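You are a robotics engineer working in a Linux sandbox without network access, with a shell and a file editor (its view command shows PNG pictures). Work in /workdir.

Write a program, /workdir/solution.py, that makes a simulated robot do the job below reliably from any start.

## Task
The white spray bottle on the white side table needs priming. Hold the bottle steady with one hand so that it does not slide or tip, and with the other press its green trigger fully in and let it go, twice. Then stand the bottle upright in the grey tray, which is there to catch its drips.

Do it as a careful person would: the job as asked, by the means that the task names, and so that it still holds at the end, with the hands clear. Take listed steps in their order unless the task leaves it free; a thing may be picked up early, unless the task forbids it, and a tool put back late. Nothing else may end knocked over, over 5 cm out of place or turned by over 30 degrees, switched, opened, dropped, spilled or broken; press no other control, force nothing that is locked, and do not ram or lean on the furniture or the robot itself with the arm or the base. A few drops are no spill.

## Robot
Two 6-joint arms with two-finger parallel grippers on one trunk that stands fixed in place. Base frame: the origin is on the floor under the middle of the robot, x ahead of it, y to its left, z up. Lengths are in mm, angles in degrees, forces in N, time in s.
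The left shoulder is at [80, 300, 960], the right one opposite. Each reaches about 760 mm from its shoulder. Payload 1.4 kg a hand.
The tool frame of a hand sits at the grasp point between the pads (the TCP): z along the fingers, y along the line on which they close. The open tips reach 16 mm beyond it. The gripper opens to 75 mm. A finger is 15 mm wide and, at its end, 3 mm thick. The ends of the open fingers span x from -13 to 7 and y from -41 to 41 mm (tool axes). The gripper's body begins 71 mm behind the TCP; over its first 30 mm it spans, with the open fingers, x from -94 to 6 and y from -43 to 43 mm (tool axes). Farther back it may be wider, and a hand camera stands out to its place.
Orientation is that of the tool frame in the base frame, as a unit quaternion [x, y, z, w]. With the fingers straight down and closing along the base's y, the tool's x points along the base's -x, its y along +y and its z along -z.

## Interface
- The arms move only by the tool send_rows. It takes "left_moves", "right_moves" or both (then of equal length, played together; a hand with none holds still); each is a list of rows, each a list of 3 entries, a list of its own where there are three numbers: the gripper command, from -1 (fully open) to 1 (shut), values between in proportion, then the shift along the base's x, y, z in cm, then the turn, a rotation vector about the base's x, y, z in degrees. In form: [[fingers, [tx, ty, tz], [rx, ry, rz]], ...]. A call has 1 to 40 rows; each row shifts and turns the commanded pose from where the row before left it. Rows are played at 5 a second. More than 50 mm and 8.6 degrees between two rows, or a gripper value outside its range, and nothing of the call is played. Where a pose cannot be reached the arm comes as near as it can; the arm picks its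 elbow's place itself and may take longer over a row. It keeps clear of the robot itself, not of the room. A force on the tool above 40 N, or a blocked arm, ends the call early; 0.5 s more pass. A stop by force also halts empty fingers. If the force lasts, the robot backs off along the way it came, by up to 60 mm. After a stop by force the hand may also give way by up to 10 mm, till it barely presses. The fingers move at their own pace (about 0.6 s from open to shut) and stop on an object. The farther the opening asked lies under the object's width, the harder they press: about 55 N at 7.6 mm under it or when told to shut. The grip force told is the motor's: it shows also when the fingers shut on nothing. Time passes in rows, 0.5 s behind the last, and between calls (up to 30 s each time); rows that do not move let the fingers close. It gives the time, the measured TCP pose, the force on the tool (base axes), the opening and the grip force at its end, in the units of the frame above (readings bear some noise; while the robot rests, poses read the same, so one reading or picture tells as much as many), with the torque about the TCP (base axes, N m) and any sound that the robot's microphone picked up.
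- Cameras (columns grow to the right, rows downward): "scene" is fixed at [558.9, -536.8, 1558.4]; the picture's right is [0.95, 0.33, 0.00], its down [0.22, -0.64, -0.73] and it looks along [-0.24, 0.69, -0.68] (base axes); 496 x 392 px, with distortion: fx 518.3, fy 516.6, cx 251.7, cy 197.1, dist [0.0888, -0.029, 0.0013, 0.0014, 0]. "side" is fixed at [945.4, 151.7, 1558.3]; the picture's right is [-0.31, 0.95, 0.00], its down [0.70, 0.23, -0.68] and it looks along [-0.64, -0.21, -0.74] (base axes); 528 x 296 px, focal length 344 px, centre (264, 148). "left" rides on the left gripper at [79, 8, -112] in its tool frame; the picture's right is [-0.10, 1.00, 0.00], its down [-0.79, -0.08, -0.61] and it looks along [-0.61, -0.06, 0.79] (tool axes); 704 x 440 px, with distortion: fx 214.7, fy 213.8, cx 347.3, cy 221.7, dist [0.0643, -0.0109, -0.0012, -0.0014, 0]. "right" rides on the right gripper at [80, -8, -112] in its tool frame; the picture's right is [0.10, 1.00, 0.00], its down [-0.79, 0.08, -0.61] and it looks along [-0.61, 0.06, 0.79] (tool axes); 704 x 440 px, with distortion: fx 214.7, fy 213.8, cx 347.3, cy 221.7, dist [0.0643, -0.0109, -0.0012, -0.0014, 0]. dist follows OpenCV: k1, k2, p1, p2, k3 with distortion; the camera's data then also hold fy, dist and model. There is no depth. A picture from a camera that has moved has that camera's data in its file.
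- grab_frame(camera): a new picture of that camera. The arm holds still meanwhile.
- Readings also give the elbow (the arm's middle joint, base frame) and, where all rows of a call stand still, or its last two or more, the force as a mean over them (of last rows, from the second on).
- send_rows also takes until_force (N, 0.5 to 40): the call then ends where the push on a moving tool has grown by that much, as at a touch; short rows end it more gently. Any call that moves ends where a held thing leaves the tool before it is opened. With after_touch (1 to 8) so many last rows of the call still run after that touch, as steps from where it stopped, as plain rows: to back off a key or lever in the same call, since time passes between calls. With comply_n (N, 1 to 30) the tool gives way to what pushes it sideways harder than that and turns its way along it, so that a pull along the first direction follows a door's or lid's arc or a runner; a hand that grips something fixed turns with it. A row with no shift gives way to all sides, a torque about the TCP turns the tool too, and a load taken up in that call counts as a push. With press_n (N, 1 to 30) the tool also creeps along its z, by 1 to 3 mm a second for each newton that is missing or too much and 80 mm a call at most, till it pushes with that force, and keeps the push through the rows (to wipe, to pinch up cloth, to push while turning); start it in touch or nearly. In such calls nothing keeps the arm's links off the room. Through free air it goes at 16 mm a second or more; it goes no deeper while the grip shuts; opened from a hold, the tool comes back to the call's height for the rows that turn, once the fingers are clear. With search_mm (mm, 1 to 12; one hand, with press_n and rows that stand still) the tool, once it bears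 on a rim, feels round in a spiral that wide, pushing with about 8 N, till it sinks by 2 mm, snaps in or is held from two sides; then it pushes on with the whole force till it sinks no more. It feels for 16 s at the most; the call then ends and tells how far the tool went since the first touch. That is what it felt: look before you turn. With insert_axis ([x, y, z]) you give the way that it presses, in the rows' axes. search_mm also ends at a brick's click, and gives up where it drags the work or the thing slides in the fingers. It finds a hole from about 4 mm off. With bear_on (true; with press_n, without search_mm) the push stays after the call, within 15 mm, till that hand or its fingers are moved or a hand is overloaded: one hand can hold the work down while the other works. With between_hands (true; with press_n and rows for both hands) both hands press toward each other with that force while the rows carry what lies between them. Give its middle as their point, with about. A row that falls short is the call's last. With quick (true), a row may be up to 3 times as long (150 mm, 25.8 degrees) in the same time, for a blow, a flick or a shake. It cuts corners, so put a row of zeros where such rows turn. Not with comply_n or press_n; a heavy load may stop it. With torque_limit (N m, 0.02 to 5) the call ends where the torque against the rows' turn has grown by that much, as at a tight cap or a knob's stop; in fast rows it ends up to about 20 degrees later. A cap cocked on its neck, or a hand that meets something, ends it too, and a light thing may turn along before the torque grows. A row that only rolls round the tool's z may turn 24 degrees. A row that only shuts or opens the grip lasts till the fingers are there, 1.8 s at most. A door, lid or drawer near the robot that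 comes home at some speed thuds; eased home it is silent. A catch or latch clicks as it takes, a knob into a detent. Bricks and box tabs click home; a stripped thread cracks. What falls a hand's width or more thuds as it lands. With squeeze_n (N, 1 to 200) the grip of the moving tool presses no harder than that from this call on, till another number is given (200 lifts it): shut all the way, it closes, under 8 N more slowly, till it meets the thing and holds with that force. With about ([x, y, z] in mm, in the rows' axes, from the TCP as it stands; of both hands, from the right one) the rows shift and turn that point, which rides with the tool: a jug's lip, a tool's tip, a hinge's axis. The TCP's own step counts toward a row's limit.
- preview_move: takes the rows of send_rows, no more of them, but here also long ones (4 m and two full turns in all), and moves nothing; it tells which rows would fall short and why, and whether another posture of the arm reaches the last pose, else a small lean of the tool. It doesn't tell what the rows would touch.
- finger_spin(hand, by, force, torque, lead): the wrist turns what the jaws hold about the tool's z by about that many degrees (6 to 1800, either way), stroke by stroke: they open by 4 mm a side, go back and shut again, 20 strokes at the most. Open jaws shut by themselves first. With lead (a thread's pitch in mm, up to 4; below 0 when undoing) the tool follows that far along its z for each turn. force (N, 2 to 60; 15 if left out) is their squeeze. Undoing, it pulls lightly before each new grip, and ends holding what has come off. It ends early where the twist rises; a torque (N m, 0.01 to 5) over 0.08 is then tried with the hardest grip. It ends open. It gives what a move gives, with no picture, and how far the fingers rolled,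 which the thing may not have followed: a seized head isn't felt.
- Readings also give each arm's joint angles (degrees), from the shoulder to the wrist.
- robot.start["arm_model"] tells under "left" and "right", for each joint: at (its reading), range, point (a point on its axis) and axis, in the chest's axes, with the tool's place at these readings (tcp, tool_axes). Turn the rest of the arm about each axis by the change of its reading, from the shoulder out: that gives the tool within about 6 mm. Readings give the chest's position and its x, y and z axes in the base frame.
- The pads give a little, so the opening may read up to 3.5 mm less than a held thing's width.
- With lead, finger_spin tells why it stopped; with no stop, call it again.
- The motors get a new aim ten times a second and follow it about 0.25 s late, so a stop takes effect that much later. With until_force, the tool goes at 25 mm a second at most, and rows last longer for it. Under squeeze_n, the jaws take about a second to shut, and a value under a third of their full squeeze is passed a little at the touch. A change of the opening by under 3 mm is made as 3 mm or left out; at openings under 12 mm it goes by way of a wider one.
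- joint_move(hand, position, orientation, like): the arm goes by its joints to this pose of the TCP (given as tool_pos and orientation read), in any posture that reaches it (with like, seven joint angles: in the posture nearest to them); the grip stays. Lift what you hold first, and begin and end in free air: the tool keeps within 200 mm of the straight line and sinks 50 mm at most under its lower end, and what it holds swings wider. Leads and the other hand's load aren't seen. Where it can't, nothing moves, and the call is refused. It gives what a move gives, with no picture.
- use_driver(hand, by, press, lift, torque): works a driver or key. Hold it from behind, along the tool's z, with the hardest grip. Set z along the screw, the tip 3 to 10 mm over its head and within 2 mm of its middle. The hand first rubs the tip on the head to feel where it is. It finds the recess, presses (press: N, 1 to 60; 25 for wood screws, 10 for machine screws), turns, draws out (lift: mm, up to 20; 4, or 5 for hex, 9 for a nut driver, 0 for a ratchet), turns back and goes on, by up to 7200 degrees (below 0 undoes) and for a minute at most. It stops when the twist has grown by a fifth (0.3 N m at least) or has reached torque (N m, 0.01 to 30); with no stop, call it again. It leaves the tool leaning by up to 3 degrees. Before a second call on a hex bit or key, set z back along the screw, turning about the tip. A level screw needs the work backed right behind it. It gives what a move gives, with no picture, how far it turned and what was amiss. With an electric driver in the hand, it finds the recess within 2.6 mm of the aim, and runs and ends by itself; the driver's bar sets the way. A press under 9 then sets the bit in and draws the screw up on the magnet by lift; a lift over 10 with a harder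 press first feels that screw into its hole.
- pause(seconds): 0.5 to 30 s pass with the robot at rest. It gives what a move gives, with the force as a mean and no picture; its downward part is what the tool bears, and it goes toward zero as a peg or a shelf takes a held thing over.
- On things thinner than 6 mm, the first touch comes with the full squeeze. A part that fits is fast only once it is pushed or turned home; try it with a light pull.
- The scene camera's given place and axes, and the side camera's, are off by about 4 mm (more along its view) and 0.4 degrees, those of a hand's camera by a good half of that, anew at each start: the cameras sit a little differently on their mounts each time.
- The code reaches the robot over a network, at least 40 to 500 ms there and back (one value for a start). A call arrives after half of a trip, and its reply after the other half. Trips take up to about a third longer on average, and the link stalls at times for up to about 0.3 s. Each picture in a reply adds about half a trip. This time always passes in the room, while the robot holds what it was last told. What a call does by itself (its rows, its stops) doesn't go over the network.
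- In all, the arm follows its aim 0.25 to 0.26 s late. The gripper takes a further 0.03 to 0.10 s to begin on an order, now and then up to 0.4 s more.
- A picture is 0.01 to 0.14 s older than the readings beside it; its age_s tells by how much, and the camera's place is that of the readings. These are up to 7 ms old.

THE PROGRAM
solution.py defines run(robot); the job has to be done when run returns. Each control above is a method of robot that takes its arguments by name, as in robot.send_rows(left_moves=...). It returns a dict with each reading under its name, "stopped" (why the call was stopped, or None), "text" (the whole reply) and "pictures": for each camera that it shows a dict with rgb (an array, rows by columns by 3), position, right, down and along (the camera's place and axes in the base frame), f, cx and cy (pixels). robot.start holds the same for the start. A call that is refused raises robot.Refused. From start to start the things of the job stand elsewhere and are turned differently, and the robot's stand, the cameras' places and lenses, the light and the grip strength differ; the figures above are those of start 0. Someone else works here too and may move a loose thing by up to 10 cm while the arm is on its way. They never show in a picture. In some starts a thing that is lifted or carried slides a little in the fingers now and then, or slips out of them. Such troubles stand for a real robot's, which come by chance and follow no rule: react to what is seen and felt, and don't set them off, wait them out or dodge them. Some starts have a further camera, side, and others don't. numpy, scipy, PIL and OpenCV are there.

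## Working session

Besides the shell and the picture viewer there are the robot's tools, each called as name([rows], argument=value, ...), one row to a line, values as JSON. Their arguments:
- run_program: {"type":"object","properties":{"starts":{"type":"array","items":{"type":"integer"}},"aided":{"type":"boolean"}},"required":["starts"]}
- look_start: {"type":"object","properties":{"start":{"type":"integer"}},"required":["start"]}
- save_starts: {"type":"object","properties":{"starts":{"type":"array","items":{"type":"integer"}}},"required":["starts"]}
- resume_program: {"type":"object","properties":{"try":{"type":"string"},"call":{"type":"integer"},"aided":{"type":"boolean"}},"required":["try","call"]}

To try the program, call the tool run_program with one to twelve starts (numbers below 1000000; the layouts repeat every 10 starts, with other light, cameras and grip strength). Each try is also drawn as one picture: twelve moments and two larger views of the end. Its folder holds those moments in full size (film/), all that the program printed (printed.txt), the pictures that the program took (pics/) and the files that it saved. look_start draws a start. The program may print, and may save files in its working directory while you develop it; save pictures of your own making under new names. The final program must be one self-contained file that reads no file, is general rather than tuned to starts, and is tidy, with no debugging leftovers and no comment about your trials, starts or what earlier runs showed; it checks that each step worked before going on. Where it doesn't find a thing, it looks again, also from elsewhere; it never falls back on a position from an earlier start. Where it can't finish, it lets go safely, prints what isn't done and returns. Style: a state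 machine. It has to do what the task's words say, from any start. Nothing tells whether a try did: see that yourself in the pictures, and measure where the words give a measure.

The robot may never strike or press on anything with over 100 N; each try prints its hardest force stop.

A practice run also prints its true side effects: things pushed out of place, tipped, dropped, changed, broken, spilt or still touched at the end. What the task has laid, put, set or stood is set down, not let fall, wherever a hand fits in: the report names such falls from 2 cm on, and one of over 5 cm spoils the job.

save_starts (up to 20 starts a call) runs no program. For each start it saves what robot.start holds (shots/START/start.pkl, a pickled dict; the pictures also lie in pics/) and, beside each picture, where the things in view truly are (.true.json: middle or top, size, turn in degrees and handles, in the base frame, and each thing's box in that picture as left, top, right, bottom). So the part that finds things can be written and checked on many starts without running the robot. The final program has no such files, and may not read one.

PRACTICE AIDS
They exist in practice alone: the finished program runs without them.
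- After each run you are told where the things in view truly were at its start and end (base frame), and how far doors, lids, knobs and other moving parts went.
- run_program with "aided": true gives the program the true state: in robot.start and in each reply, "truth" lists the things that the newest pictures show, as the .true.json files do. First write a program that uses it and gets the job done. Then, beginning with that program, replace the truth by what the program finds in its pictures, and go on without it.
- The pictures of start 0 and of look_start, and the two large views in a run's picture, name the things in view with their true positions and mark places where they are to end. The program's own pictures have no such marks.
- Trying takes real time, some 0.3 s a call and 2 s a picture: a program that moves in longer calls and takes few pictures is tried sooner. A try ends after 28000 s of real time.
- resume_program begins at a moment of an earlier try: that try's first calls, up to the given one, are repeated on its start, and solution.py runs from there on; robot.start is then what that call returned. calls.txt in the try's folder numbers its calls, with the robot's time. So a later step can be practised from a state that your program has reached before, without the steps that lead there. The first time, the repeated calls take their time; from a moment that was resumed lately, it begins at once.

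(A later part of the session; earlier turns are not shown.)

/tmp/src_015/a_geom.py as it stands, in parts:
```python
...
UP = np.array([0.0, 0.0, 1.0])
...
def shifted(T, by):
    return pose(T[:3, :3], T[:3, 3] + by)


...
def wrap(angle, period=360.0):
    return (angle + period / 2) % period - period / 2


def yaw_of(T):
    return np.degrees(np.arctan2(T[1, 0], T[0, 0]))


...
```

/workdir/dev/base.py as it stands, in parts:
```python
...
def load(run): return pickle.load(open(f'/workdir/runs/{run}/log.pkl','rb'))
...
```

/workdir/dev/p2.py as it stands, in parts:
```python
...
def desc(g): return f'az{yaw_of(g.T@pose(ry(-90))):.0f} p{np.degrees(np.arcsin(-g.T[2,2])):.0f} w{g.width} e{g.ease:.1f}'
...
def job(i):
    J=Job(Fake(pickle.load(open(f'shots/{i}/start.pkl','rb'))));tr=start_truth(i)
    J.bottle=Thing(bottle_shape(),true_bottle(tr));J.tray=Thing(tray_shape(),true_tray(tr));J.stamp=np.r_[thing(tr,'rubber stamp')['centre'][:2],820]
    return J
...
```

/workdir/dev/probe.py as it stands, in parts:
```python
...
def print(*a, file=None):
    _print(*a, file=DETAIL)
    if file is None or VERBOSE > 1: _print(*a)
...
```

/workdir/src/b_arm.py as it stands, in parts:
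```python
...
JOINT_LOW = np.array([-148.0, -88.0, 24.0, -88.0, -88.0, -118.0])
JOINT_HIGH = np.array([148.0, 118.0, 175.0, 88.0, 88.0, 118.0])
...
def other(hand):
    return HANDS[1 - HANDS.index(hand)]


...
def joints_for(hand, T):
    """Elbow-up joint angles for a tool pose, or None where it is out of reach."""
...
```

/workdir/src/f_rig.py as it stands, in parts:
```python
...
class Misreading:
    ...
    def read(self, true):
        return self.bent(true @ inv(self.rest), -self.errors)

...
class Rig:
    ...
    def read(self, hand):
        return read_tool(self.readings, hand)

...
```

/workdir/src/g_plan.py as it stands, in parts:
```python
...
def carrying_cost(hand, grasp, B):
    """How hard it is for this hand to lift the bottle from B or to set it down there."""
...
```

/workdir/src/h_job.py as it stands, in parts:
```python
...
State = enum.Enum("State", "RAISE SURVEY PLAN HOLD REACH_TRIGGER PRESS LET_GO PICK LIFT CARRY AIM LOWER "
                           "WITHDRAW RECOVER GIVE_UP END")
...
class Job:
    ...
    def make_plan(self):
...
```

```bash
cd /workdir; cat src/d_vision.py; cat dev/probe.py dev/base.py dev/ed.py dev/s1.py dev/s3.py dev/t9.py
```

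```text
# ---------------------------------------------------------------- vision

FIXED_CAMERA_DOUBT = np.array([5.0, 5.0, 5.0, 0.4, 0.4, 0.4])
HAND_DOUBT = np.array([10.0, 10.0, 12.0, 3.0, 3.0, 3.0])
SIGHTED_HAND_DOUBT = np.array([4.0, 4.0, 4.0, 0.7, 0.7, 0.7])
FITTED_DOUBT = np.array([2.0, 2.0, 2.0, 0.2, 0.2, 0.2])
STANDING = np.array([60.0, 60.0, 1.0, 0.1, 0.1, 25.0])  # freedom of a thing that stands
NEARLY_KNOWN = np.array([2.0, 2.0, 0.5, 0.1, 0.1, 1.0])
LOOSE = np.array([30.0, 30.0, 30.0, 8.0, 8.0, 12.0])    # freedom of a thing that is carried
PINNED = np.full(6, 0.01)


def sample(image, uv):
    """Interpolated image values at pixel places of any shape; 0 outside the picture."""
    uv = np.asarray(uv, np.float32)
    rows = uv.reshape(-1, uv.shape[-2], 2)
    values = np.concatenate([cv2.remap(image, rows[i:i + 30000], None, cv2.INTER_LINEAR)
                             for i in range(0, len(rows), 30000)])
    return values.reshape(uv.shape[:-1] + image.shape[2:])


def greenness(rgb):
    return (rgb[..., 1] - np.maximum(rgb[..., 0], rgb[..., 2])) / (rgb.sum(-1) + 30)


def paint(mask, uv, value):
    cv2.fillConvexPoly(mask, np.round(cv2.convexHull(uv.astype(np.float32)) * 16).astype(np.int32),
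                       value, shift=4)


def grown(mask, pixels):
    return cv2.dilate(mask, np.ones((2 * pixels + 1, 2 * pixels + 1), np.uint8))


class Thing:
    """A shape, where it is believed to be, and how freely a fit may move it."""

    def __init__(self, shape, T, doubt=STANDING):
        self.shape, self.T, self.doubt = shape, T, doubt


class View:
    """A picture. Its camera truly is at error @ read; a fit estimates that error."""

    def __init__(self, name, picture, readings):
        self.name, self.readings = name, readings
        self.image = cv2.GaussianBlur(picture["rgb"].astype(np.float32), (0, 0), 0.6)
        self.size = np.array(self.image.shape[1::-1])
        self.light = self.image.mean(-1)
        white = np.median(self.image[self.light >= np.percentile(self.light, 70)], 0) + 1
        self.green = np.clip((greenness(self.image * (white.mean() / white)) - 0.015) / 0.1, 0, 1)
        self.focal = np.array([picture["f"], picture.get("fy", picture["f"])])
        self.centre = np.array([picture["cx"], picture["cy"]])
        self.dist = np.array(picture.get("dist", np.zeros(5)), float)
        axes = np.array([picture["right"], picture["down"], picture["along"]], float).T
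        self.read = pose(Rotation.from_matrix(axes).as_matrix(), picture["position"])
        self.error = np.eye(4)
        self.hidden = np.zeros(self.light.shape, np.uint8)
        self.pivot, self.doubt = self.read[:3, 3], FIXED_CAMERA_DOUBT
        if name in HANDS:
            self.tool = read_tool(readings, name)
            self.pivot, self.doubt = self.tool[:3, 3], HAND_DOUBT
            self.tcp_pixel = np.round(self.project(self.pivot)).astype(int)
            self.settle_on_fingers()

    @property
    def T(self):
        return self.error @ self.read

    def pixels(self, points):
        """Pixel places of points in the camera's frame."""
        z = np.maximum(points[..., 2], 5.0)
        x, y = points[..., 0] / z, points[..., 1] / z
        k1, k2, p1, p2, k3 = self.dist
        r2 = np.minimum(x * x + y * y, 4.5)
        gain = 1 + r2 * (k1 + r2 * (k2 + r2 * k3))
        return np.stack([x * gain + 2 * p1 * x * y + p2 * (r2 + 2 * x * x),
                         y * gain + 2 * p2 * x * y + p1 * (r2 + 2 * y * y)], -1) * self.focal + self.centre

    def project(self, points):
        return self.pixels(apply(inv(self.T), points))

    def settle_on_fingers(self):
        """Correct the hand camera's mount by where its own fingers show."""
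        pieces = finger_pieces(self.readings[self.name + "_grip_width"])
        fingers = Thing(Shape([(p, DARK) for p in pieces], seen_above=-32), self.tool, PINNED)
        doubt, self.doubt = self.doubt, np.array([1.5, 1.5, 1.5, 0.2, 0.2, 0.2])
        fit([self], [fingers], (5, 4, 3, 2))
        self.read, self.error, self.doubt = self.T, np.eye(4), doubt

    def hide_robot(self, point, tools):
        """Mark the pixels where an arm, its tool at the given pose, may cover point."""
        far = norm(point - self.T[:3, 3]) + 30
        for hand in HANDS:
            links = link_frames(hand, read_joints(self.readings, hand))[:3]
            pieces = finger_pieces(self.readings[hand + "_grip_width"])
            if hand == self.name:
                pieces = [apply(self.error @ self.tool, p) for p in pieces + PALM_PIECES[:2]]
            else:
                pieces = [apply(tools[hand], p) for p in pieces + PALM_PIECES]
                pieces += [apply(T, p) for T, group in zip(links, LINK_PIECES) for p in group]
            mask = np.zeros_like(self.hidden)
            for corners in pieces:
                seen = apply(inv(self.T), corners)
                if seen[:, 2].min() > 15 and (hand == self.name or norm(seen.mean(0)) < far):
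                    paint(mask, self.pixels(seen), 1)
            self.hidden |= grown(mask, 2 if hand == self.name else 4)

    def behind(self, *things):
        """A copy of this view in which these things hide what lies behind them."""
        view = copy.copy(self)
        for thing in things:
            mask = np.zeros_like(self.hidden)
            for corners, _ in thing.shape.pieces:
                paint(mask, self.project(apply(thing.T, corners)), 1)
            view.hidden = view.hidden | grown(mask, 4)
        return view

    def shows(self, uv):
        """Which of these pixel places lie in the picture, uncovered."""
        inside = ((uv > 4) & (uv < self.size - 5)).all(-1)
        u, v = np.moveaxis(np.clip(np.round(uv), 0, self.size - 1).astype(int), -1, 0)
        return inside & (self.hidden[v, u] == 0)


class Outline:
    """The visible edges of a thing in a view: base-frame points, pixel normals and kinds."""

    def __init__(self, view, thing, spacing=3.0):
        to_camera = inv(view.T) @ thing.T
        colours = np.zeros_like(view.hidden)
        edges = []
        for corners, colour in sorted(thing.shape.pieces,
                                      key=lambda p: -norm(apply(to_camera, p[0].mean(0)))):
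            seen = apply(to_camera, corners)
            if seen[:, 2].min() > 10:
                uv = view.pixels(seen)
                paint(colours, uv, colour)
                hull = corners[cv2.convexHull(uv.astype(np.float32), returnPoints=False)[:, 0]]
                edges.append(np.c_[hull, np.roll(hull, -1, 0), np.full(len(hull), colour)])
        eye = inv(to_camera)[:3, 3]
        for a, b, normal, away in thing.shape.borders:
            if normal @ (eye - a) > 0.3 * norm(eye - a):
                edges.append([np.r_[a, b, 0] if np.cross(b - a, away) @ normal > 0 else np.r_[b, a, 0]])
        edges = np.concatenate(edges + [np.zeros((1, 7))])
        steps = view.pixels(apply(to_camera, edges[:, 3:6])) - view.pixels(apply(to_camera, edges[:, :3]))
        lengths = np.clip(norm(steps, axis=1), 1e-6, 600)
        ends = np.cumsum(lengths)
        along = np.arange(spacing / 2, ends[-1], spacing)
        k = np.searchsorted(ends, along)
        t = ((ends[k] - along) / lengths[k])[:, None]
        local, kind = edges[k, :3] * t + edges[k, 3:6] * (1 - t), edges[k, 6]
        uv = view.pixels(apply(to_camera, local))
        normals = steps[k, ::-1] * [1, -1] / norm(steps[k], axis=1)[:, None]
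        inner, outer = (colours[tuple(np.clip(np.round(uv + d * normals), 0, view.size - 1).astype(int).T[::-1])]
                        for d in (-1.5, 2.0))
        keep = np.where(kind == 0, (inner == WHITE) & (outer == WHITE), (inner == kind) & (outer != kind))
        keep &= view.shows(uv) & (local[:, 2] > thing.shape.seen_above)
        for side, half, top in thing.shape.labels:
            keep &= (kind != WHITE) | (side * local[:, 1] < 0) | (abs(local[:, 0]) > half) | (local[:, 2] > top)
        self.view, self.local, self.uv = view, local[keep], uv[keep]
        self.points = apply(thing.T, self.local)
        self.normals = np.where((outer == GREEN)[:, None], -normals, normals)[keep]
        self.kind = np.where((kind == 0) | (outer == GREEN), GREEN, kind)[keep]

    def __len__(self):
        return len(self.kind)

    def evidence(self, uv, gap=2.0):
        """How much the picture looks like these edges, were they at uv: about 1 each if so."""
        view, inside, outside = self.view, uv - gap * self.normals, uv + gap * self.normals
        green_in, green_out = sample(view.green, inside), sample(view.green, outside)
        light_in, light_out = sample(view.light, inside), sample(view.light, outside)
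        contrast = (light_out - light_in) / (np.maximum(light_in, light_out) + 10)
        white = np.clip(abs(contrast) / 0.2, 0, 1) * np.clip((light_in - 45) / 40, 0, 1) * (1 - green_out)
        dark = np.clip(contrast / 0.25, -1, 1)
        return np.select([self.kind == GREEN, self.kind == WHITE], [green_in - green_out, white], dark) \
            * view.shows(uv)

    def score(self, motions, gap=2.0, white=0.3):
        """Summed evidence for each rigid motion of the thing."""
        if not len(self):
            return np.zeros(len(motions))
        M = inv(self.view.T) @ motions
        weights = np.where(self.kind == WHITE, white, 1.0)
        return np.concatenate([
            self.evidence(self.view.pixels(self.points @ part[:, :3, :3].transpose(0, 2, 1)
                                           + part[:, None, :3, 3]), gap) @ weights
            for part in np.array_split(M, len(M) * len(self) // 200000 + 1)])

    def only(self, which):
        part = copy.copy(self)
        for field in ("local", "uv", "points", "normals", "kind"):
            setattr(part, field, getattr(self, field)[which])
        return part

    def find(self, reach):
        """Per point: how far along its normal the matching edge lies (px), and a weight."""
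        steps = np.arange(-reach - 1, reach + 1.1, 0.5)
        uv = self.uv + steps[:, None, None] * self.normals
        colours = sample(self.view.image, uv)
        slope = norm(colours[2:] - colours[:-2], axis=-1)
        peak = (slope[1:-1] >= slope[:-2]) & (slope[1:-1] >= slope[2:])
        match = np.clip(self.evidence(uv[2:-2]) * 1.5, 0, 1) * np.clip(slope[1:-1] / 12, 0, 1) * peak
        best = np.argmax(match * slope[1:-1] ** 0.4 * np.exp(-0.5 * (steps[2:-2, None] / reach) ** 2), 0)
        each = np.arange(len(self))
        before, at, after = slope[best, each], slope[best + 1, each], slope[best + 2, each]
        fine = 0.25 * np.clip((after - before) / np.maximum(2 * at - before - after, 1e-3), -1, 1)
        return steps[best + 2] + fine, match[best, each] * np.where(self.kind == WHITE, 0.5, 1.0)


def departure(T, prior, pivot):
    """The twist about pivot that carries prior to T."""
    D = T @ inv(prior)
    return np.r_[apply(D, pivot) - pivot, rotvec(D[:3, :3])]


def fit(views, things, reaches, priors=None):
    """Move things and cameras, each within its doubt, till the outlines lie on the pictures' edges.

    A thing may hide those listed after it."""
    priors = priors or [thing.T for thing in things] + [view.error for view in views]
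    stiffness = np.concatenate([item.doubt for item in things + views]) ** -2.0
    for reach in reaches:
        states = [thing.T for thing in things] + [view.error for view in views]
        pivots = [thing.T[:3, 3] for thing in things] + [view.pivot for view in views]
        A = np.diag(stiffness)
        b = -stiffness * np.concatenate([departure(*x) for x in zip(states, priors, pivots)])
        for (i, thing), (j, view) in itertools.product(enumerate(things), enumerate(views, len(things))):
            outline = Outline(view.behind(*things[:i]), thing)
            if len(outline) < 4:
                continue
            offset, weight = outline.find(reach)
            weight = 0.5 * weight / (1 + (offset / (0.3 * reach)) ** 2)
            slopes = np.stack([((view.project(outline.points + 0.1 * axis) - outline.uv)
                                * outline.normals).sum(1) / 0.1 for axis in np.eye(3)], 1)
            J = np.zeros((len(outline), len(b)))
            for k, sign in ((i, 1), (j, -1)):
                J[:, 6 * k:6 * k + 6] = sign * np.c_[slopes, np.radians(np.cross(outline.points - pivots[k], slopes))]
            A += J.T @ (J * weight[:, None])
            b += J.T @ (weight * offset)
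        moves = [twist(x, pivot) for x, pivot in zip(np.linalg.solve(A, b).reshape(-1, 6), pivots)]
        for thing, move in zip(things, moves):
            thing.T = move @ thing.T
        for view, move in zip(views, moves[len(things):]):
            view.error = move @ view.error




# ======== development probe (never part of the final program)
import pickle, time, traceback
np.set_printoptions(precision=1, suppress=True, linewidth=200)
import io
NO_SIDE = globals().get('NO_SIDE', False)
LOG = []; DETAIL = io.StringIO(); _print = print
def print(*a, file=None):
    _print(*a, file=DETAIL)
    if file is None or VERBOSE > 1: _print(*a)
def _thing(tr, n, key='centre'):
    l = [t for t in tr or [] if t['name'] == n and key in t]
    return l[0] if l else None
def _tb(tr):
    b = _thing(tr, 'spray bottle')
    if not b: return None
    R = rz(b['yaw'] + 180)
    return pose(R, np.array(b['centre']) + R @ [-2.3, 0, -135])
def _desc(g): return f'az{yaw_of(g.T@pose(ry(-90))):.0f}/p{np.degrees(np.arcsin(-g.T[2,2])):.0f}/w{g.width}'
class _Spy:
    def __init__(s, r): s.r, s.start, s.Refused, s.last, s.n = r, r.start, r.Refused, r.start, 0
    def send_rows(s, **k):
        s.last = s.r.send_rows(**k); s.n += 1; return s.last
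    def joint_move(s, **k):
        s.last = s.r.joint_move(**k); s.n += 1; return s.last
    def pause(s, **k):
        s.last = s.r.pause(**k); s.n += 1; return s.last
    def grab_frame(s, **k):
        r = s.r.grab_frame(**k); s.n += 1; c = k['camera']; J = s.job
        p = dict(r['pictures'][c]); p['jpg'] = cv2.imencode('.png', p.pop('rgb'))[1]
        LOG.append(dict(n=s.n, state=J._st, cam=c, pic=p, truth=r.get('truth'), r={a: b for a, b in J.rig.readings.items() if a not in ('pictures', 'text', 'truth')},
                        offset={h: inv(J.rig.read(h)) @ J.rig.tool(h) for h in HANDS}, camerr=dict(J.rig.camera_error), B=J.bottle and J.bottle.T, tray=J.tray and J.tray.T, in_hand=J.in_hand, carrier=J.carrier))
        if r.get('truth'): s.truth = r['truth']
        return r
def _tell(J, tag):
    tr = J.rig.robot.last.get('truth'); out = [f'#{J.rig.robot.n} {J.rig.readings["time"]:.0f}s', tag]
    if J.bottle:
        B = J.carried() if J.carrier else J.bottle.T; out += ['B', B[:3, 3], f'{yaw_of(B):.0f} t{tilt_of(B):.1f}']
        b = _thing(tr, 'spray bottle')
        if b: out += ['| true', _tb(tr)[:3, 3], f'{wrap(b["yaw"]+180):.0f} t{b["tilt"]}']
        t = _thing(tr, 'spray bottle trigger', 'now')
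        if t and t['now'] > .5: out += ['trig', t['now']]
        for h, g in J.grasps.items():
            G = B @ g.T
            out += ['|', h[0], apply(inv(G), J.rig.tool(h)[:3, 3]), rotvec((inv(G) @ J.rig.tool(h))[:3, :3]), f'w{J.rig.width(h)} f{J.rig.readings[h+"_finger_force"]}']
    print(*out, file=DETAIL)
def _wrap(name, after=None):
    f = getattr(Job, name)
    def g(J, *a, **k):
        if after is None: J._st = name
        r = f(J, *a, **k)
        if after: after(J, r, *a)
        else:
            if name == 'make_plan' and r in (State.HOLD, State.PICK):
                print(f'#{J.rig.robot.n} plan', J.plan[0], _desc(J.plan[1]), _desc(J.plan[2]) if r is State.HOLD else (J.plan[2][:3, 3], round(yaw_of(J.plan[2]))))
                print('   tray', J.tray.T[:2, 3], round(yaw_of(J.tray.T)), 'stamp', J.stamp, file=DETAIL)
            elif name not in ('raise_hands', 'make_plan'): _tell(J, name)
        return r
    setattr(Job, name, g)
for _n in 'raise_hands survey make_plan hold reach_trigger press let_go pick lift carry take_aim lower withdraw recover give_up'.split(): _wrap(_n)
if VERBOSE:
    _wrap('sight', lambda J, r, h, *c: _tell(J, f'  sight {h[0]} dq {J.rig.misreading[h].errors} {J.rig.misreading[h].rest[:3,3]}'))
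    _wrap('close_up', lambda J, r, h: _tell(J, f'  close {h[0]} dq {J.rig.misreading[h].errors}'))
    _wrap('watch', lambda J, r, *a: _tell(J, f'  watch tray {J.tray.T[:2,3]} {yaw_of(J.tray.T):.0f} F{J.rig.readings[J.carrier+"_wrist_force"]}'))
    _wrap('bring', lambda J, r, B, *a: _tell(J, f'  bring {B[:3,3]}'))
    _wrap('has_slid', lambda J, r: r and _tell(J, '  slid!'))
    _wrap('seen_trigger', lambda J, r, h: print('   angle', r, file=DETAIL))
HOPS = []
_hop = Rig.hop
def _logged_hop(rig, hand, command, expected):
    q0 = read_joints(rig.readings, hand); c0 = rig.command.get(hand)
    try: _hop(rig, hand, command, expected)
    finally: HOPS.append(dict(n=rig.robot.n, st=rig.robot.job._st, hand=hand, q0=q0, c0=c0, c=np.clip(command, JOINT_LOW, JOINT_HIGH), w=rig.width(hand), want=joints_for(hand, expected), q=read_joints(rig.readings, hand), in_hand=rig.robot.job.in_hand, t=rig.readings['time']))
Rig.hop = _logged_hop
def run(robot):
    spy = _Spy(robot)
    if NO_SIDE: spy.start = dict(robot.start, pictures={k: v for k, v in robot.start['pictures'].items() if k != 'side'})
    J = spy.job = Job(spy); J._st = ''; t = time.process_time()
    try: J.run()
    except Exception: print(traceback.format_exc())
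    print('cpu', round(time.process_time() - t), 'pictures', len(LOG), 'setbacks', J.setbacks)
    pickle.dump(LOG, open('log.pkl', 'wb')); pickle.dump(HOPS, open('hops.pkl', 'wb')); open('detail.txt', 'w').write(DETAIL.getvalue())
import sys,json,pickle,time,glob,os; sys.path.insert(0,'/workdir')
from mont import mont
for _f in ['/workdir/src/_head.py']+sorted(glob.glob('/workdir/src/[a-z]_*.py')): exec(compile(open(_f).read(),_f,'exec'))
np.set_printoptions(precision=1,suppress=True,linewidth=190)
def thing(tr,n,key='centre'): return [t for t in tr if t['name']==n and key in t][0]
def true_bottle(tr):
    b=thing(tr,'spray bottle');R=rz(b['yaw']+180)
    return pose(R,np.array(b['centre'])+R@[-2.3,0,-135])
def true_tray(tr):
    b=thing(tr,'housing tray');return pose(rz(b['yaw']),np.array(b['centre'])-[0,0,14])
def start_truth(i): return sum([json.load(open(f))['things'] for f in glob.glob(f'/workdir/shots/{i}/pics/*.true.json')],[])
def draw(view,things,S=3,flip=True,pad=12,full=False):
    os_=[Outline(view.behind(*things[:i]),t) for i,t in enumerate(things)];os_=[o for o in os_ if len(o)]
    q=np.concatenate([o.uv for o in os_]) if os_ and not full else np.array([[0,0],view.size])
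    lo=np.maximum(q.min(0)-pad,0).astype(int);hi=(q.max(0)+pad).astype(int)
    im=view.image[lo[1]:hi[1],lo[0]:hi[0],::-1].astype(np.uint8).copy()
    h=view.hidden[lo[1]:hi[1],lo[0]:hi[0]];im[(h>0)&(cv2.erode(h,np.ones((3,3),np.uint8))==0)]=(255,80,0)
    im=cv2.resize(im,None,fx=S,fy=S,interpolation=cv2.INTER_CUBIC)
    for o in os_:
        off,w=o.find(2.5)
        for u,ok in zip((o.uv-lo+.5)*S-.5,(abs(off)<1.3)&(w>.2)): cv2.circle(im,tuple(np.round(u).astype(int)),max(1,S//2),(0,0,255) if ok else (0,255,255),-1)
    return im[::-1,::-1].copy() if flip and view.name in HANDS else im
def tools(r): return {h:read_tool(r,h) for h in HANDS}

def load(run): return pickle.load(open(f'/workdir/runs/{run}/log.pkl','rb'))
def logged_view(e,point=None,learnt=True):
    p=dict(e['pic']);p['rgb']=cv2.imdecode(p['jpg'],1);v=View(e['cam'],p,e['r'])
    T={h:read_tool(e['r'],h)@(e['offset'][h] if learnt else np.eye(4)) for h in HANDS}
    if v.name in HANDS: v.error=T[v.name]@inv(v.tool)
    elif learnt and v.name in e['camerr']: v.error,v.doubt=e['camerr'][v.name],FITTED_DOUBT
    v.hide_robot(np.array([560,0,TABLE_TOP]) if point is None else point,T);return v
def groups(L):
    G=[]
    for e in L:
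        if G and e['n']==G[-1][-1]['n']+1 and e['cam'] not in [x['cam'] for x in G[-1]]: G[-1].append(e)
        else: G.append([e])
    return G
def fitw(ims,h=300): return np.hstack([cv2.resize(i,None,fx=h/i.shape[0],fy=h/i.shape[0],interpolation=cv2.INTER_AREA) for i in ims])
def stack(rows):
    w=max(r.shape[1] for r in rows);return np.vstack([np.pad(r,((0,0),(0,w-r.shape[1]),(0,0))) for r in rows])
def sub(f,a,b,n=1):
    s=open(f).read(); assert s.count(a)>=1,(f,a); open(f,'w').write(s.replace(a,b) if n==0 else s.replace(a,b,n))
def span(f,a,b,new):
    s=open(f).read(); i=s.index(a); j=s.index(b,i) if b else len(s); open(f,'w').write(s[:i]+new+s[j:])
"""replay of all logged approaches"""
exec(open('/workdir/dev/base.py').read())
class Replay:
    Refused=KeyError
    def __init__(s): s.start=dict(pictures={})
    def grab_frame(s,camera):
        e=s.g[camera];p=dict(e['pic']);p['rgb']=cv2.imdecode(p['jpg'],1);return dict(pictures={camera:p})
def job_at(e):
    R=Replay();J=Job(R);J.rig.readings=e['r'];J.bottle=Thing(bottle_shape(),e['B']);J.tray=Thing(tray_shape(),e['tray']);J.rig.camera_error=dict(e['camerr'])
    for h in HANDS: J.rig.misreading[h].learn(J.rig.read(h),J.rig.read(h)@e['offset'][h])
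    J.in_hand,J.carrier=e['in_hand'],e['carrier']
    return J
if __name__=='__main__':
  _lock=lock_on;C=[]
  def lock_on(v,t,s):
    r=_lock(v,t,s)
    if v.name in HANDS: C.append(r[0])
    return r
  allsh=[];jumps=[];fails=0
  for run in sys.argv[1:]:
    line=None
    for g in groups(load(run)):
        e=g[0];h=e['cam']
        if e['state'] not in('hold','reach_trigger','pick') or h not in HANDS: continue
        if len(g)>1 or line is None:
            if line: print(line)
            J=job_at(e);line=f"{run[2:3]}/{run[9:]} {e['state'][:4]}#{e['n']}".ljust(15)
        J.rig.readings=e['r'];J.rig.robot.g={x['cam']:x for x in g};T=inv(J.bottle.T)@J.rig.tool(h);C.clear()
        J.rig.fixed_cameras=[x['cam'] for x in g[1:]]
        try: (J.sight if len(g)>1 else J.close_up)(h);ok=' '
        except (Setback,KeyError): ok='!';fails+=1
        d=departure(inv(J.bottle.T)@J.rig.tool(h),T,T[:3,3]);sh=C[0][0]/max(C[0][1],1);allsh.append(sh)
        if len(g)==1: jumps.append([norm(d[:3]),norm(d[3:])])
        line+=f'|{ok}{sh:.2f} {norm(d[:3]):4.1f}mm {norm(d[3:]):3.1f}'
    print(line)
  print('fails',fails,'share pct',np.percentile(allsh,[0,5,20,50])*100,'jumps',np.percentile(jumps,[50,90,100],axis=0))
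"""guesses in watch"""
exec(open('/workdir/dev/s1.py').read().split("if __name__")[0])
for run in sys.argv[1:]:
    for g in groups(load(run)):
        e=g[0]
        if len(g)<3 or not e['carrier'] or e['state'] not in('take_aim','recover','lower'): continue
        if e['cam']==e['carrier']: g=g[1:];e=g[0]
        L=[x for x in load(run) if e['n']<=x['n']<e['n']+4][:4]
        J=job_at(e);J.rig.robot.g={x['cam']:x for x in L};hand=J.carrier
        try: views=J.rig.look([c for c in('scene','side') if c in J.rig.robot.g]+[other(hand),hand],J.carried()[:3,3])
        except KeyError: continue
        tr=[x['truth'] for x in L if x['truth'] and any(t['name']=='spray bottle' for t in x['truth'])][0];Bt=true_bottle(tr)
        out=f"{run} #{e['n']} true z{Bt[2,3]:.0f} t{thing(tr,'spray bottle')['tilt']} w{J.rig.width(hand)}"
        for G in (J.carried(),upright(J.carried(),0),upright(J.carried(),TRAY_HEIGHT)):
            b=Thing(bottle_shape(),G,LOOSE);kept=locate(views,b,[0,30]);c=sum([agreement(v,b) for v in kept],np.zeros(2))
            out+=f" | {len(kept)} m{merit(c,b.shape):.0f} {c[0]/max(c[1],1):.2f} dz{b.T[2,3]-Bt[2,3]:.0f} e{norm(apply(b.T,[2.3,0,135])[:2]-thing(tr,'spray bottle')['centre'][:2]):.0f}"
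        print(out)
"""t9.py run n : the pictures of a watch with believed bottle and tray (after the watch)"""
exec(open('/workdir/dev/base.py').read())
L=load(sys.argv[1]);n=int(sys.argv[2]);k=int(sys.argv[3]);G=[e for e in L if e['n']>=n][:k+1];nxt=G.pop();ims=[]
for e in G:
    v=logged_view(e,e['B'][:3,3]);things=[Thing(bottle_shape(),nxt['B']),Thing(tray_shape(),nxt['tray']),Thing(tray_shape(),e['tray'])]
    ims.append(draw(v,things,S=1,full=True))
cv2.imwrite('pics/t9.png',fitw(ims,400))
```

```bash
cd /workdir; cat runs/025_start36/printed.txt | head -40; grep -n "doesn't reach" -B14 -A6 runs/025_start36/detail.txt | cut -c1-230; cat dev/p2.py dev/q1.py; python - <<'E'
import pickle,numpy as np
np.set_printoptions(precision=1,suppress=True,linewidth=200)
H=pickle.load(open('runs/025_start36/hops.pkl','rb'))
for h in H:
    if 270<h['n']<300: print(h['n'],h['st'],h['hand'],'c',h['c'],'want',h['want'],'q',h['q'])
E
```

```text
#7 plan right az180/p38/w23 az110/p-0/w30
#58 plan right az180/p8/w30 (array([497.6, -24.3, 820. ]), 177)
LIFT: the bottle has slipped in the right hand
#87 plan right az180/p8/w30 (array([493.9, -25.6, 820. ]), 177)
LIFT: the bottle has slipped in the right hand
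#114 plan right az180/p8/w30 (array([489.6, -27.7, 820. ]), 177)
LIFT: the bottle has slipped in the right hand
#142 plan right az180/p8/w30 (array([485.4, -29.4, 820. ]), 176)
#208 plan left az180/p8/w30 (array([668.1, 131.7, 824.4]), 110)
CARRY: the left arm doesn't reach that far
LOWER: the bottle doesn't stand flat
Done: the bottle is primed and stands in the tray.
cpu 150 pictures 142 setbacks 5
126-#270 426s   watch tray [667.4 133.4] 92 F[-3.8, 1.9, -9.4] B [646.8  -5.  862.2] 142 t0.8 | true [648.8 -12.5 863. ] 140 t1 | l [-4.1  0.4  0.1] [ 0.1  0.1 -0.2] w32.7 f58.0
127-#270 426s take_aim B [646.8  -5.  862.2] 142 t0.8 | true [648.8 -12.5 863. ] 140 t1 | l [-4.1  0.4  0.1] [ 0.1  0.1 -0.2] w32.7 f58.0
128-#273 434s   bring [646.2  -7.3 861. ] B [643.5  -5.5 858.9] 142 t0.6 | true [646.8 -13.5 859. ] 140 t2 | l [-4.1  0.4  0.1] [ 0.1  0.1 -0.2] w32.7 f58.2
129-#273 434s carry B [643.5  -5.5 858.9] 142 t0.6 | true [646.8 -13.5 859. ] 140 t2 | l [-4.1  0.4  0.1] [ 0.1  0.1 -0.2] w32.7 f58.2
130-#276 434s   watch tray [667.5 133.7] 92 F[-8.6, 2.1, -12.2] B [643.2  -7.3 858.6] 142 t0.4 | true [646.8 -13.5 859. ] 140 t2 | l [-4.5  0.3  0.7] [ 0.3  0.2 -0.2] w32.7 f58.2
131-#276 434s take_aim B [643.2  -7.3 858.6] 142 t0.4 | true [646.8 -13.5 859. ] 140 t2 | l [-4.5  0.3  0.7] [ 0.3  0.2 -0.2] w32.7 f58.2
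132-#277 438s   bring [656.1   6.2 861. ] B [658.7   8.1 862.2] 138 t0.5 | true [661.7   4.4 864. ] 136 t1 | l [-4.5  0.3  0.7] [ 0.3  0.2 -0.2] w32.7 f58.0
133-#279 439s   bring [664.8  21.7 861. ] B [661.8  21.4 857.8] 133 t0.7 | true [667.5  17.3 860. ] 131 t2 | l [-4.5  0.3  0.7] [ 0.3  0.2 -0.2] w32.7 f57.9
134-#281 440s   bring [670.7  38.3 861. ] B [672.5  39.  860.7] 129 t0.3 | true [675.4  35.2 862. ] 127 t1 | l [-4.5  0.3  0.7] [ 0.3  0.2 -0.2] w32.7 f58.8
135-#283 441s   bring [674.1  55.6 861. ] B [673.   57.  859.8] 125 t0.2 | true [677.3  52.1 861. ] 123 t2 | l [-4.5  0.3  0.7] [ 0.3  0.2 -0.2] w32.7 f57.9
136-#285 442s   bring [675.4  73.4 861. ] B [675.6  74.3 862.8] 121 t0.1 | true [679.1  70.  865. ] 119 t2 | l [-4.5  0.3  0.7] [ 0.3  0.2 -0.2] w32.7 f57.9
137-#287 444s   bring [674.8  91.2 861. ] B [674.3  88.7 860.6] 117 t0.1 | true [678.   84.9 863. ] 116 t1 | l [-4.5  0.3  0.7] [ 0.3  0.2 -0.2] w32.7 f57.9
138-#289 445s   bring [672.7 108.9 861. ] B [672.8 110.1 862.2] 114 t0.2 | true [677.9 106.9 865. ] 113 t2 | l [-4.5  0.3  0.7] [ 0.3  0.2 -0.2] w32.7 f58.0
139-#291 446s   bring [669.4 126.2 861. ] B [661.5 127.4 846.6] 111 t2.1 | true [670.8 122.8 848. ] 110 t3 | l [-4.5  0.3  0.7] [ 0.3  0.2 -0.2] w32.7 f58.1
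140:CARRY: the left arm doesn't reach that far
141-#296 449s   watch tray [322.2 422.6] -2 F[-0.4, 0.0, -7.3] B [657.6 135.5 861.5] 110 t4.6 | true [671.8 122.8 848. ] 110 t3 | l [-0.8  1.6 -4.8] [ 0.3 -0.1 -0.7] w32.7 f58.2
142-#296 449s recover B [657.6 135.5 861.5] 110 t4.6 | true [671.8 122.8 848. ] 110 t3 | l [-0.8  1.6 -4.8] [ 0.3 -0.1 -0.7] w32.7 f58.2
143-#300 458s   bring [671.3 123.9 838. ] B [671.2 123.1 839.3] 110 t0.3 | true [672.7 116.8 825. ] 109 t3 | l [-0.8  1.6 -4.8] [ 0.3 -0.1 -0.7] w32.7 f57.8
144-#300 458s lift B [671.2 123.1 839.3] 110 t0.3 | true [672.7 116.8 825. ] 109 t3 | l [-0.8  1.6 -4.8] [ 0.3 -0.1 -0.7] w32.7 f57.8
145-#303 458s   watch tray [326.4 449.1] 173 F[19.1, -1.2, -6.0] B [665.5 127.6 839.1] 109 t1.5 | true [672.7 116.8 825. ] 109 t3 | l [-0.5  1.5 -4.8] [ 0.6  0.1 -0.5] w32.7 f57.8
146-#303 458s take_aim B [665.5 127.6 839.1] 109 t1.5 | true [672.7 116.8 825. ] 109 t3 | l [-0.5  1.5 -4.8] [ 0.6  0.1 -0.5] w32.7 f57.8
exec(open('/workdir/dev/base.py').read())
def desc(g): return f'az{yaw_of(g.T@pose(ry(-90))):.0f} p{np.degrees(np.arcsin(-g.T[2,2])):.0f} w{g.width} e{g.ease:.1f}'
class Fake:
    Refused=KeyError
    def __init__(s,st): s.start=st
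def job(i):
    J=Job(Fake(pickle.load(open(f'shots/{i}/start.pkl','rb'))));tr=start_truth(i)
    J.bottle=Thing(bottle_shape(),true_bottle(tr));J.tray=Thing(tray_shape(),true_tray(tr));J.stamp=np.r_[thing(tr,'rubber stamp')['centre'][:2],820]
    return J
if __name__=='__main__':
  print([round(joint_room(h,l[h])) for l in LOOKOUTS for h in HANDS])
  for i in range(10):
    J=job(i);t=time.time()
    H,hold,pinch=J.priming_plan()
    print(i,H,desc(hold),desc(pinch))
    for k in range(4):
        t=time.time();h,g,D=J.carrying_plan(*tray_poses(J.tray.T));J.in_hand=inv(g.T);J.goal=D;W=[]
        J.travel=lambda w,T:W.append((T[:3,3],round(yaw_of(T@pose(ry(-90)))),round(np.degrees(np.arcsin(-T[2,2])))))
        J.post_watcher(h)
        print('    carry',h,desc(g),D[:3,3],'askew',round(wrap(yaw_of(D)-yaw_of(J.tray.T),180)),'turn',round(wrap(yaw_of(D)-yaw_of(J.bottle.T))),[round(carrying_cost(h,g,x),2) for x in (J.bottle.T,D)],'hops',len(carry_path(h,J.in_hand,J.bottle.T,D,J.tray.T)),round(time.time()-t,1),'watcher',*W[0])
        J.bottle.T=D
        if in_tray(D,J.tray.T): break
exec(open('/workdir/dev/p2.py').read().split("if __name__")[0])
for i in range(10):
    J=job(i);t=time.time();W=priming_ways(J.bottle.T,J.failures,J.surroundings());p=J.priming_plan()
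    print(i,len(W),p and (p[0],desc(p[1]),desc(p[2]),round(standoff(p[0],J.bottle.T@p[1].T)[1]),round(standoff(other(p[0]),J.bottle.T@p[2].T)[1]),round(gap_between(p[1],p[2]))))
    if not p:
        J.make_plan();h,g,D=J.plan;print('   turn',h,desc(g),D[:2,3],round(yaw_of(D)),round(time.time()-t,1));J.bottle.T=D;p=J.priming_plan();print('   ',p[0],desc(p[1]),desc(p[2]))
271 carry left c [-22.6  34.9  67.4 -21.6  19.3  -3.9] want [-22.8  38.   69.9 -11.   18.3  -3.4] q [-22.8  38.   69.5 -10.5  18.8  -3.5]
272 carry left c [-22.8  34.6  68.5 -22.2  18.2  -3.7] want [-22.8  38.   69.9 -11.   18.3  -3.4] q [-22.9  37.9  70.9 -11.4  18.   -3.4]
273 carry left c [-22.5  34.8  66.6 -20.9  19.2  -3.7] want [-22.8  38.   69.9 -11.   18.3  -3.4] q [-22.7  37.9  70.  -10.5  18.3  -3.4]
277 carry left c [-19.3  37.9  62.  -18.1  26.7  -1.9] want [-19.6  40.5  65.2  -8.2  25.8  -2. ] q [-19.4  40.4  65.5  -8.8  25.9  -1.8]
279 carry left c [-16.3  40.7  57.1 -14.3  34.4  -0.6] want [-16.5  43.2  60.5  -5.5  33.3  -0.6] q [-16.5  43.4  60.4  -5.   33.4  -0.7]
281 carry left c [-13.4  43.2  52.5 -11.1  41.5   1.1] want [-13.5  45.8  55.7  -2.5  40.3   0.9] q [-13.5  45.9  55.7  -2.7  40.2   1.1]
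283 carry left c [-10.6  45.8  47.7  -6.9  48.6   2.7] want [-10.8  48.4  50.9   0.9  47.    2.7] q [-10.8  48.1  51.5   0.9  46.8   2.8]
285 carry left c [-8.  48.6 42.  -2.2 55.1  4.6] want [-8.2 50.9 45.9  4.8 53.2  4.7] q [-8.  51.2 45.1  5.3 53.5  4.6]
287 carry left c [-5.7 51.1 37.2  2.8 61.   7.1] want [-5.8 53.6 40.5  9.5 58.9  7.1] q [-6.  53.2 41.3  8.8 58.9  7. ]
289 carry left c [-3.3 54.4 30.2 10.  66.6 10.1] want [-3.6 56.6 34.1 15.4 64.2 10. ] q [-3.4 57.2 32.6 16.5 64.4 10. ]
291 carry left c [-1.3 58.6 24.  18.6 71.8 13.9] want [-1.5 61.1 24.5 23.8 69.  13.8] q [-1.4 61.3 26.4 24.  69.  14. ]
297 lift left c [-1.4 58.8 24.  20.1 71.6 13.4] want [-1.4 61.9 25.3 24.7 69.  14.2] q [-1.4 61.6 26.1 24.6 69.  13.6]
298 lift left c [-1.3 53.6 36.   9.1 72.2 11. ] want [-1.3 57.6 37.2 14.4 69.5 11.8] q [-1.4 58.9 36.6 15.5 69.4 11.8]
299 lift left c [-1.2 50.2 43.7 -1.1 72.2  9.1] want [-1.3 55.5 44.6  5.7 70.   9.8] q [-1.3 55.  45.2  4.8 69.4  9.2]
```

```bash
cd /workdir; cat > dev/q9.py <<'E'
exec(open('/workdir/dev/p2.py').read().split("if __name__")[0])
W=float(sys.argv[1])
def joint_room(hand, *poses):
    room = np.inf
    for T in poses:
        q = joints_for(hand, T)
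        if q is None:
            return -90.0
        room = min(room, ((q - JOINT_LOW)*[1,1,W,1,1,1]).min(), (JOINT_HIGH - q).min())
    return room
for i in range(10):
    J=job(i);out=f'{i}'
    for k in range(6):
        st=J.make_plan()
        if st is State.HOLD:
            h,a,b=J.plan;out+=f' | prime {h[0]} {desc(a)} + {desc(b)} el{joints_for(h,J.bottle.T@a.T)[2]:.0f},{joints_for(other(h),J.bottle.T@b.T)[2]:.0f}';J.presses=2
        elif st is State.PICK:
            h,g,D=J.plan;out+=f'\n     carry {h[0]} {desc(g)} {D[:2,3]} ask{wrap(yaw_of(D)-yaw_of(J.tray.T),180):.0f} el{joints_for(h,J.bottle.T@g.T)[2]:.0f},{joints_for(h,shifted(D,41*UP)@g.T)[2]:.0f} c{carrying_cost(h,g,J.bottle.T):.2f},{carrying_cost(h,g,D):.2f}';J.bottle.T=D
        else: out+=f' {st.name}';break
    print(out)
E
python dev/q9.py 1 > /tmp/a1 & python dev/q9.py 0.33 > /tmp/a2; wait; cat /tmp/a1; echo; cat /tmp/a2
```

```text
0 | prime r az0 p30 w23 e5.0 + az-110 p-0 w30 e6.2 el110,110
     carry r az0 p30 w30 e9.0 [ 416.  -117.1] ask49 el125,110 c0.31,0.31
     carry l az0 p20 w30 e9.0 [575. 103.] ask0 el77,86 c0.31,0.31 END
1
     carry r az0 p20 w30 e9.0 [ 393.8 -132.3] ask-32 el124,124 c0.37,0.31 | prime r az0 p30 w56 e8.5 + az-110 p-0 w30 e6.2 el147,122
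     carry r az0 p20 w30 e9.0 [436. 220.] ask-7 el132,48 c0.31,0.31 END
2 | prime r az0 p20 w23 e5.0 + az-95 p-8 w30 e5.1 el97,75
     carry r az0 p-0 w30 e9.0 [692.  35.] ask0 el128,58 c0.31,0.31 END
3 | prime r az180 p38 w23 e5.0 + az110 p-0 w30 e6.2 el72,125
     carry r az180 p-0 w30 e7.0 [548.8  34. ] ask40 el126,99 c0.31,0.31
     carry l az180 p8 w30 e7.0 [711. 109.] ask0 el101,65 c0.32,0.31 END
4 | prime l az0 p30 w56 e8.5 + az95 p-0 w30 e3.6 el115,138
     carry l az0 p20 w30 e9.0 [585.  37.] ask0 el104,55 c0.31,0.31 END
5 | prime r az180 p38 w23 e5.0 + az110 p-0 w30 e6.2 el91,110
     carry r az180 p8 w30 e7.0 [601. -83.] ask-0 el136,97 c0.31,0.31 END
6 | prime r az180 p38 w23 e5.0 + az110 p-0 w30 e6.2 el99,121
     carry r az180 p8 w30 e7.0 [495.8 -26.6] ask84 el145,107 c0.33,0.32
     carry l az180 p8 w30 e7.0 [671. 127.] ask22 el107,47 c0.31,0.38 END
7
     carry l az0 p30 w30 e9.0 [ 355.8 -113.4] ask-19 el86,92 c0.31,0.31 | prime l az0 p30 w56 e8.5 + az105 p8 w30 e4.1 el125,150
     carry l az0 p30 w30 e9.0 [440.  47.] ask0 el101,104 c0.31,0.31 END
8 | prime l az0 p30 w56 e8.5 + az95 p-0 w30 e3.6 el123,133
     carry l az0 p30 w30 e9.0 [412.8 -45.2] ask-64 el100,81 c0.31,0.31
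     carry r az0 p20 w30 e9.0 [627. -29.] ask0 el115,51 c0.31,0.31 END
9 | prime r az180 p38 w23 e5.0 + az110 p-0 w30 e6.2 el78,124
     carry r az180 p-0 w30 e7.0 [702. -47.] ask-0 el131,60 c0.32,0.31 END

0 | prime r az0 p30 w23 e5.0 + az-110 p-0 w30 e6.2 el110,110
     carry r az0 p20 w30 e9.0 [463.7 -51.1] ask49 el136,105 c0.31,0.31
     carry l az0 p10 w30 e9.0 [575. 103.] ask0 el102,98 c0.32,0.31 END
1
     carry r az0 p20 w30 e9.0 [ 393.8 -132.3] ask-32 el124,124 c0.37,0.31 | prime r az0 p30 w56 e8.5 + az-110 p-0 w30 e6.2 el147,122
     carry r az0 p-0 w30 e9.0 [436. 220.] ask0 el152,74 c0.38,0.36 END
2 | prime r az0 p15 w56 e8.3 + az-95 p-4 w30 e4.5 el133,74
     carry r az0 p-0 w30 e9.0 [692.  35.] ask0 el128,58 c0.31,0.46 END
3 | prime r az180 p30 w23 e5.0 + az95 p-4 w30 e4.5 el85,132
     carry r az180 p-0 w30 e7.0 [548.8  34. ] ask40 el126,99 c0.31,0.32
     carry l az180 p-0 w30 e7.0 [711. 109.] ask0 el106,73 c0.32,0.37 END
4 | prime l az0 p30 w56 e8.5 + az95 p-0 w30 e3.6 el115,138
     carry l az0 p-0 w30 e9.0 [585.  37.] ask7 el121,91 c0.31,0.32 END
5 | prime r az180 p38 w23 e5.0 + az110 p-0 w30 e6.2 el91,110
     carry r az180 p8 w30 e7.0 [601. -83.] ask-0 el136,97 c0.31,0.32 END
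6 | prime r az180 p38 w23 e5.0 + az110 p-0 w30 e6.2 el99,121
     carry r az180 p8 w30 e7.0 [495.8 -26.6] ask84 el145,107 c0.33,0.32
     carry l az180 p-0 w30 e7.0 [671. 127.] ask18 el113,55 c0.32,0.50 END
7
     carry l az0 p20 w30 e9.0 [ 355.8 -113.4] ask-19 el99,106 c0.32,0.31 | prime l az0 p30 w56 e8.5 + az105 p8 w30 e4.1 el125,150
     carry l az0 p10 w30 e9.0 [440.  47.] ask0 el123,127 c0.31,0.31 END
8 | prime l az0 p30 w56 e8.5 + az95 p-0 w30 e3.6 el123,133
     carry l az0 p-0 w30 e9.0 [477.1 -40.3] ask-64 el130,109 c0.31,0.31
     carry r az0 p-0 w30 e9.0 [627. -29.] ask0 el124,81 c0.35,0.34 END
9 | prime r az180 p38 w23 e5.0 + az110 p-0 w30 e6.2 el78,124
     carry r az180 p-0 w30 e7.0 [702. -47.] ask-7 el131,65 c0.32,0.41 END
```

```bash
cd /workdir; sed -i 's/((q - JOINT_LOW)\*\[1,1,W,1,1,1\])/(q - JOINT_LOW-[0,0,W,0,0,0])/' dev/q9.py; python dev/q9.py 16 > /tmp/a1 & python dev/q9.py 20 > /tmp/a2; wait; cat /tmp/a1; echo; cat /tmp/a2; python - <<'E'
import pickle,numpy as np,glob
for f in sorted(glob.glob('/workdir/runs/02[45]*/hops.pkl')):
    H=pickle.load(open(f,'rb'));print(f[14:26],round(min(h['c'][2] for h in H)),round(min(h['q'][2] for h in H)),end='; ')
E
```

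```text
0 | prime r az0 p30 w23 e5.0 + az-110 p-0 w30 e6.2 el110,110
     carry r az0 p30 w30 e9.0 [ 416.  -117.1] ask49 el125,110 c0.31,0.31
     carry l az0 p20 w30 e9.0 [575. 103.] ask0 el77,86 c0.31,0.31 END
1
     carry r az0 p20 w30 e9.0 [ 393.8 -132.3] ask-32 el124,124 c0.37,0.31 | prime r az0 p30 w56 e8.5 + az-110 p-0 w30 e6.2 el147,122
     carry r az0 p-0 w30 e9.0 [436. 220.] ask0 el152,74 c0.38,0.31 END
2 | prime r az0 p20 w23 e5.0 + az-95 p-8 w30 e5.1 el97,75
     carry r az0 p-0 w30 e9.0 [692.  35.] ask0 el128,58 c0.31,0.37 END
3 | prime r az180 p38 w23 e5.0 + az110 p-0 w30 e6.2 el72,125
     carry r az180 p-0 w30 e7.0 [548.8  34. ] ask40 el126,99 c0.31,0.31
     carry l az180 p-0 w30 e7.0 [711. 109.] ask0 el106,73 c0.32,0.31 END
4 | prime l az0 p30 w56 e8.5 + az95 p-0 w30 e3.6 el115,138
     carry l az0 p10 w30 e9.0 [585.  37.] ask0 el114,74 c0.31,0.33 END
5 | prime r az180 p38 w23 e5.0 + az110 p-0 w30 e6.2 el91,110
     carry r az180 p8 w30 e7.0 [601. -83.] ask-0 el136,97 c0.31,0.31 END
6 | prime r az180 p38 w23 e5.0 + az110 p-0 w30 e6.2 el99,121
     carry r az180 p8 w30 e7.0 [495.8 -26.6] ask84 el145,107 c0.33,0.32
     carry l az180 p-0 w30 e7.0 [671. 127.] ask22 el113,61 c0.32,0.39 END
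7
     carry l az0 p30 w30 e9.0 [ 355.8 -113.4] ask-19 el86,92 c0.31,0.31 | prime l az0 p30 w56 e8.5 + az105 p8 w30 e4.1 el125,150
     carry l az0 p30 w30 e9.0 [440.  47.] ask0 el101,104 c0.31,0.31 END
8 | prime l az0 p30 w56 e8.5 + az95 p-0 w30 e3.6 el123,133
     carry l az0 p30 w30 e9.0 [477.1 -40.3] ask-64 el100,71 c0.31,0.31
     carry r az0 p10 w30 e9.0 [627. -29.] ask0 el116,70 c0.32,0.31 END
9 | prime r az180 p38 w23 e5.0 + az110 p-0 w30 e6.2 el78,124
     carry r az180 p-0 w30 e7.0 [702. -47.] ask-7 el131,65 c0.32,0.32 END

0 | prime r az0 p30 w23 e5.0 + az-110 p-0 w30 e6.2 el110,110
     carry r az0 p30 w30 e9.0 [ 416.  -117.1] ask49 el125,110 c0.31,0.31
     carry l az0 p20 w30 e9.0 [575. 103.] ask0 el77,86 c0.31,0.31 END
1
     carry r az0 p20 w30 e9.0 [ 393.8 -132.3] ask-32 el124,124 c0.37,0.31 | prime r az0 p30 w56 e8.5 + az-110 p-0 w30 e6.2 el147,122
     carry r az0 p-0 w30 e9.0 [436. 220.] ask0 el152,74 c0.38,0.31 END
2 | prime r az0 p20 w23 e5.0 + az-95 p-8 w30 e5.1 el97,75
     carry r az0 p-0 w30 e9.0 [692.  35.] ask0 el128,58 c0.31,0.43 END
3 | prime r az180 p38 w23 e5.0 + az110 p-0 w30 e6.2 el72,125
     carry r az180 p-0 w30 e7.0 [548.8  34. ] ask40 el126,99 c0.31,0.31
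     carry l az180 p-0 w30 e7.0 [711. 109.] ask0 el106,73 c0.32,0.32 END
4 | prime l az0 p30 w56 e8.5 + az95 p-0 w30 e3.6 el115,138
     carry l az0 p10 w30 e9.0 [585.  37.] ask0 el114,74 c0.31,0.33 END
5 | prime r az180 p38 w23 e5.0 + az110 p-0 w30 e6.2 el91,110
     carry r az180 p8 w30 e7.0 [601. -83.] ask-0 el136,97 c0.31,0.31 END
6 | prime r az180 p38 w23 e5.0 + az110 p-0 w30 e6.2 el99,121
     carry r az180 p8 w30 e7.0 [495.8 -26.6] ask84 el145,107 c0.33,0.32
     carry l az180 p-0 w30 e7.0 [671. 127.] ask22 el113,61 c0.32,0.39 END
7
     carry l az0 p30 w30 e9.0 [ 355.8 -113.4] ask-19 el86,92 c0.31,0.31 | prime l az0 p30 w56 e8.5 + az105 p8 w30 e4.1 el125,150
     carry l az0 p30 w30 e9.0 [440.  47.] ask0 el101,104 c0.31,0.31 END
8 | prime l az0 p30 w56 e8.5 + az95 p-0 w30 e3.6 el123,133
     carry l az0 p10 w30 e9.0 [477.1 -40.3] ask-64 el122,99 c0.31,0.31
     carry r az0 p10 w30 e9.0 [627. -29.] ask0 el116,70 c0.32,0.31 END
9 | prime r az180 p38 w23 e5.0 + az110 p-0 w30 e6.2 el78,124
     carry r az180 p-0 w30 e7.0 [702. -47.] ask-7 el131,65 c0.32,0.34 END
024_start20/ 74 77; 024_start21/ 52 54; 024_start22/ 56 59; 024_start23/ 60 64; 024_start24/ 52 55; 024_start25/ 91 94; 024_start26/ 52 55; 024_start27/ 75 77; 024_start28/ 47 49; 024_start29/ 55 58; 025_start30/ 70 72; 025_start31/ 56 60; 025_start32/ 58 62; 025_start33/ 61 64; 025_start34/ 66 69; 025_start35/ 85 88; 025_start36/ 24 26; 025_start37/ 79 81; 025_start38/ 46 49; 025_start39/ 59 63; 
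```

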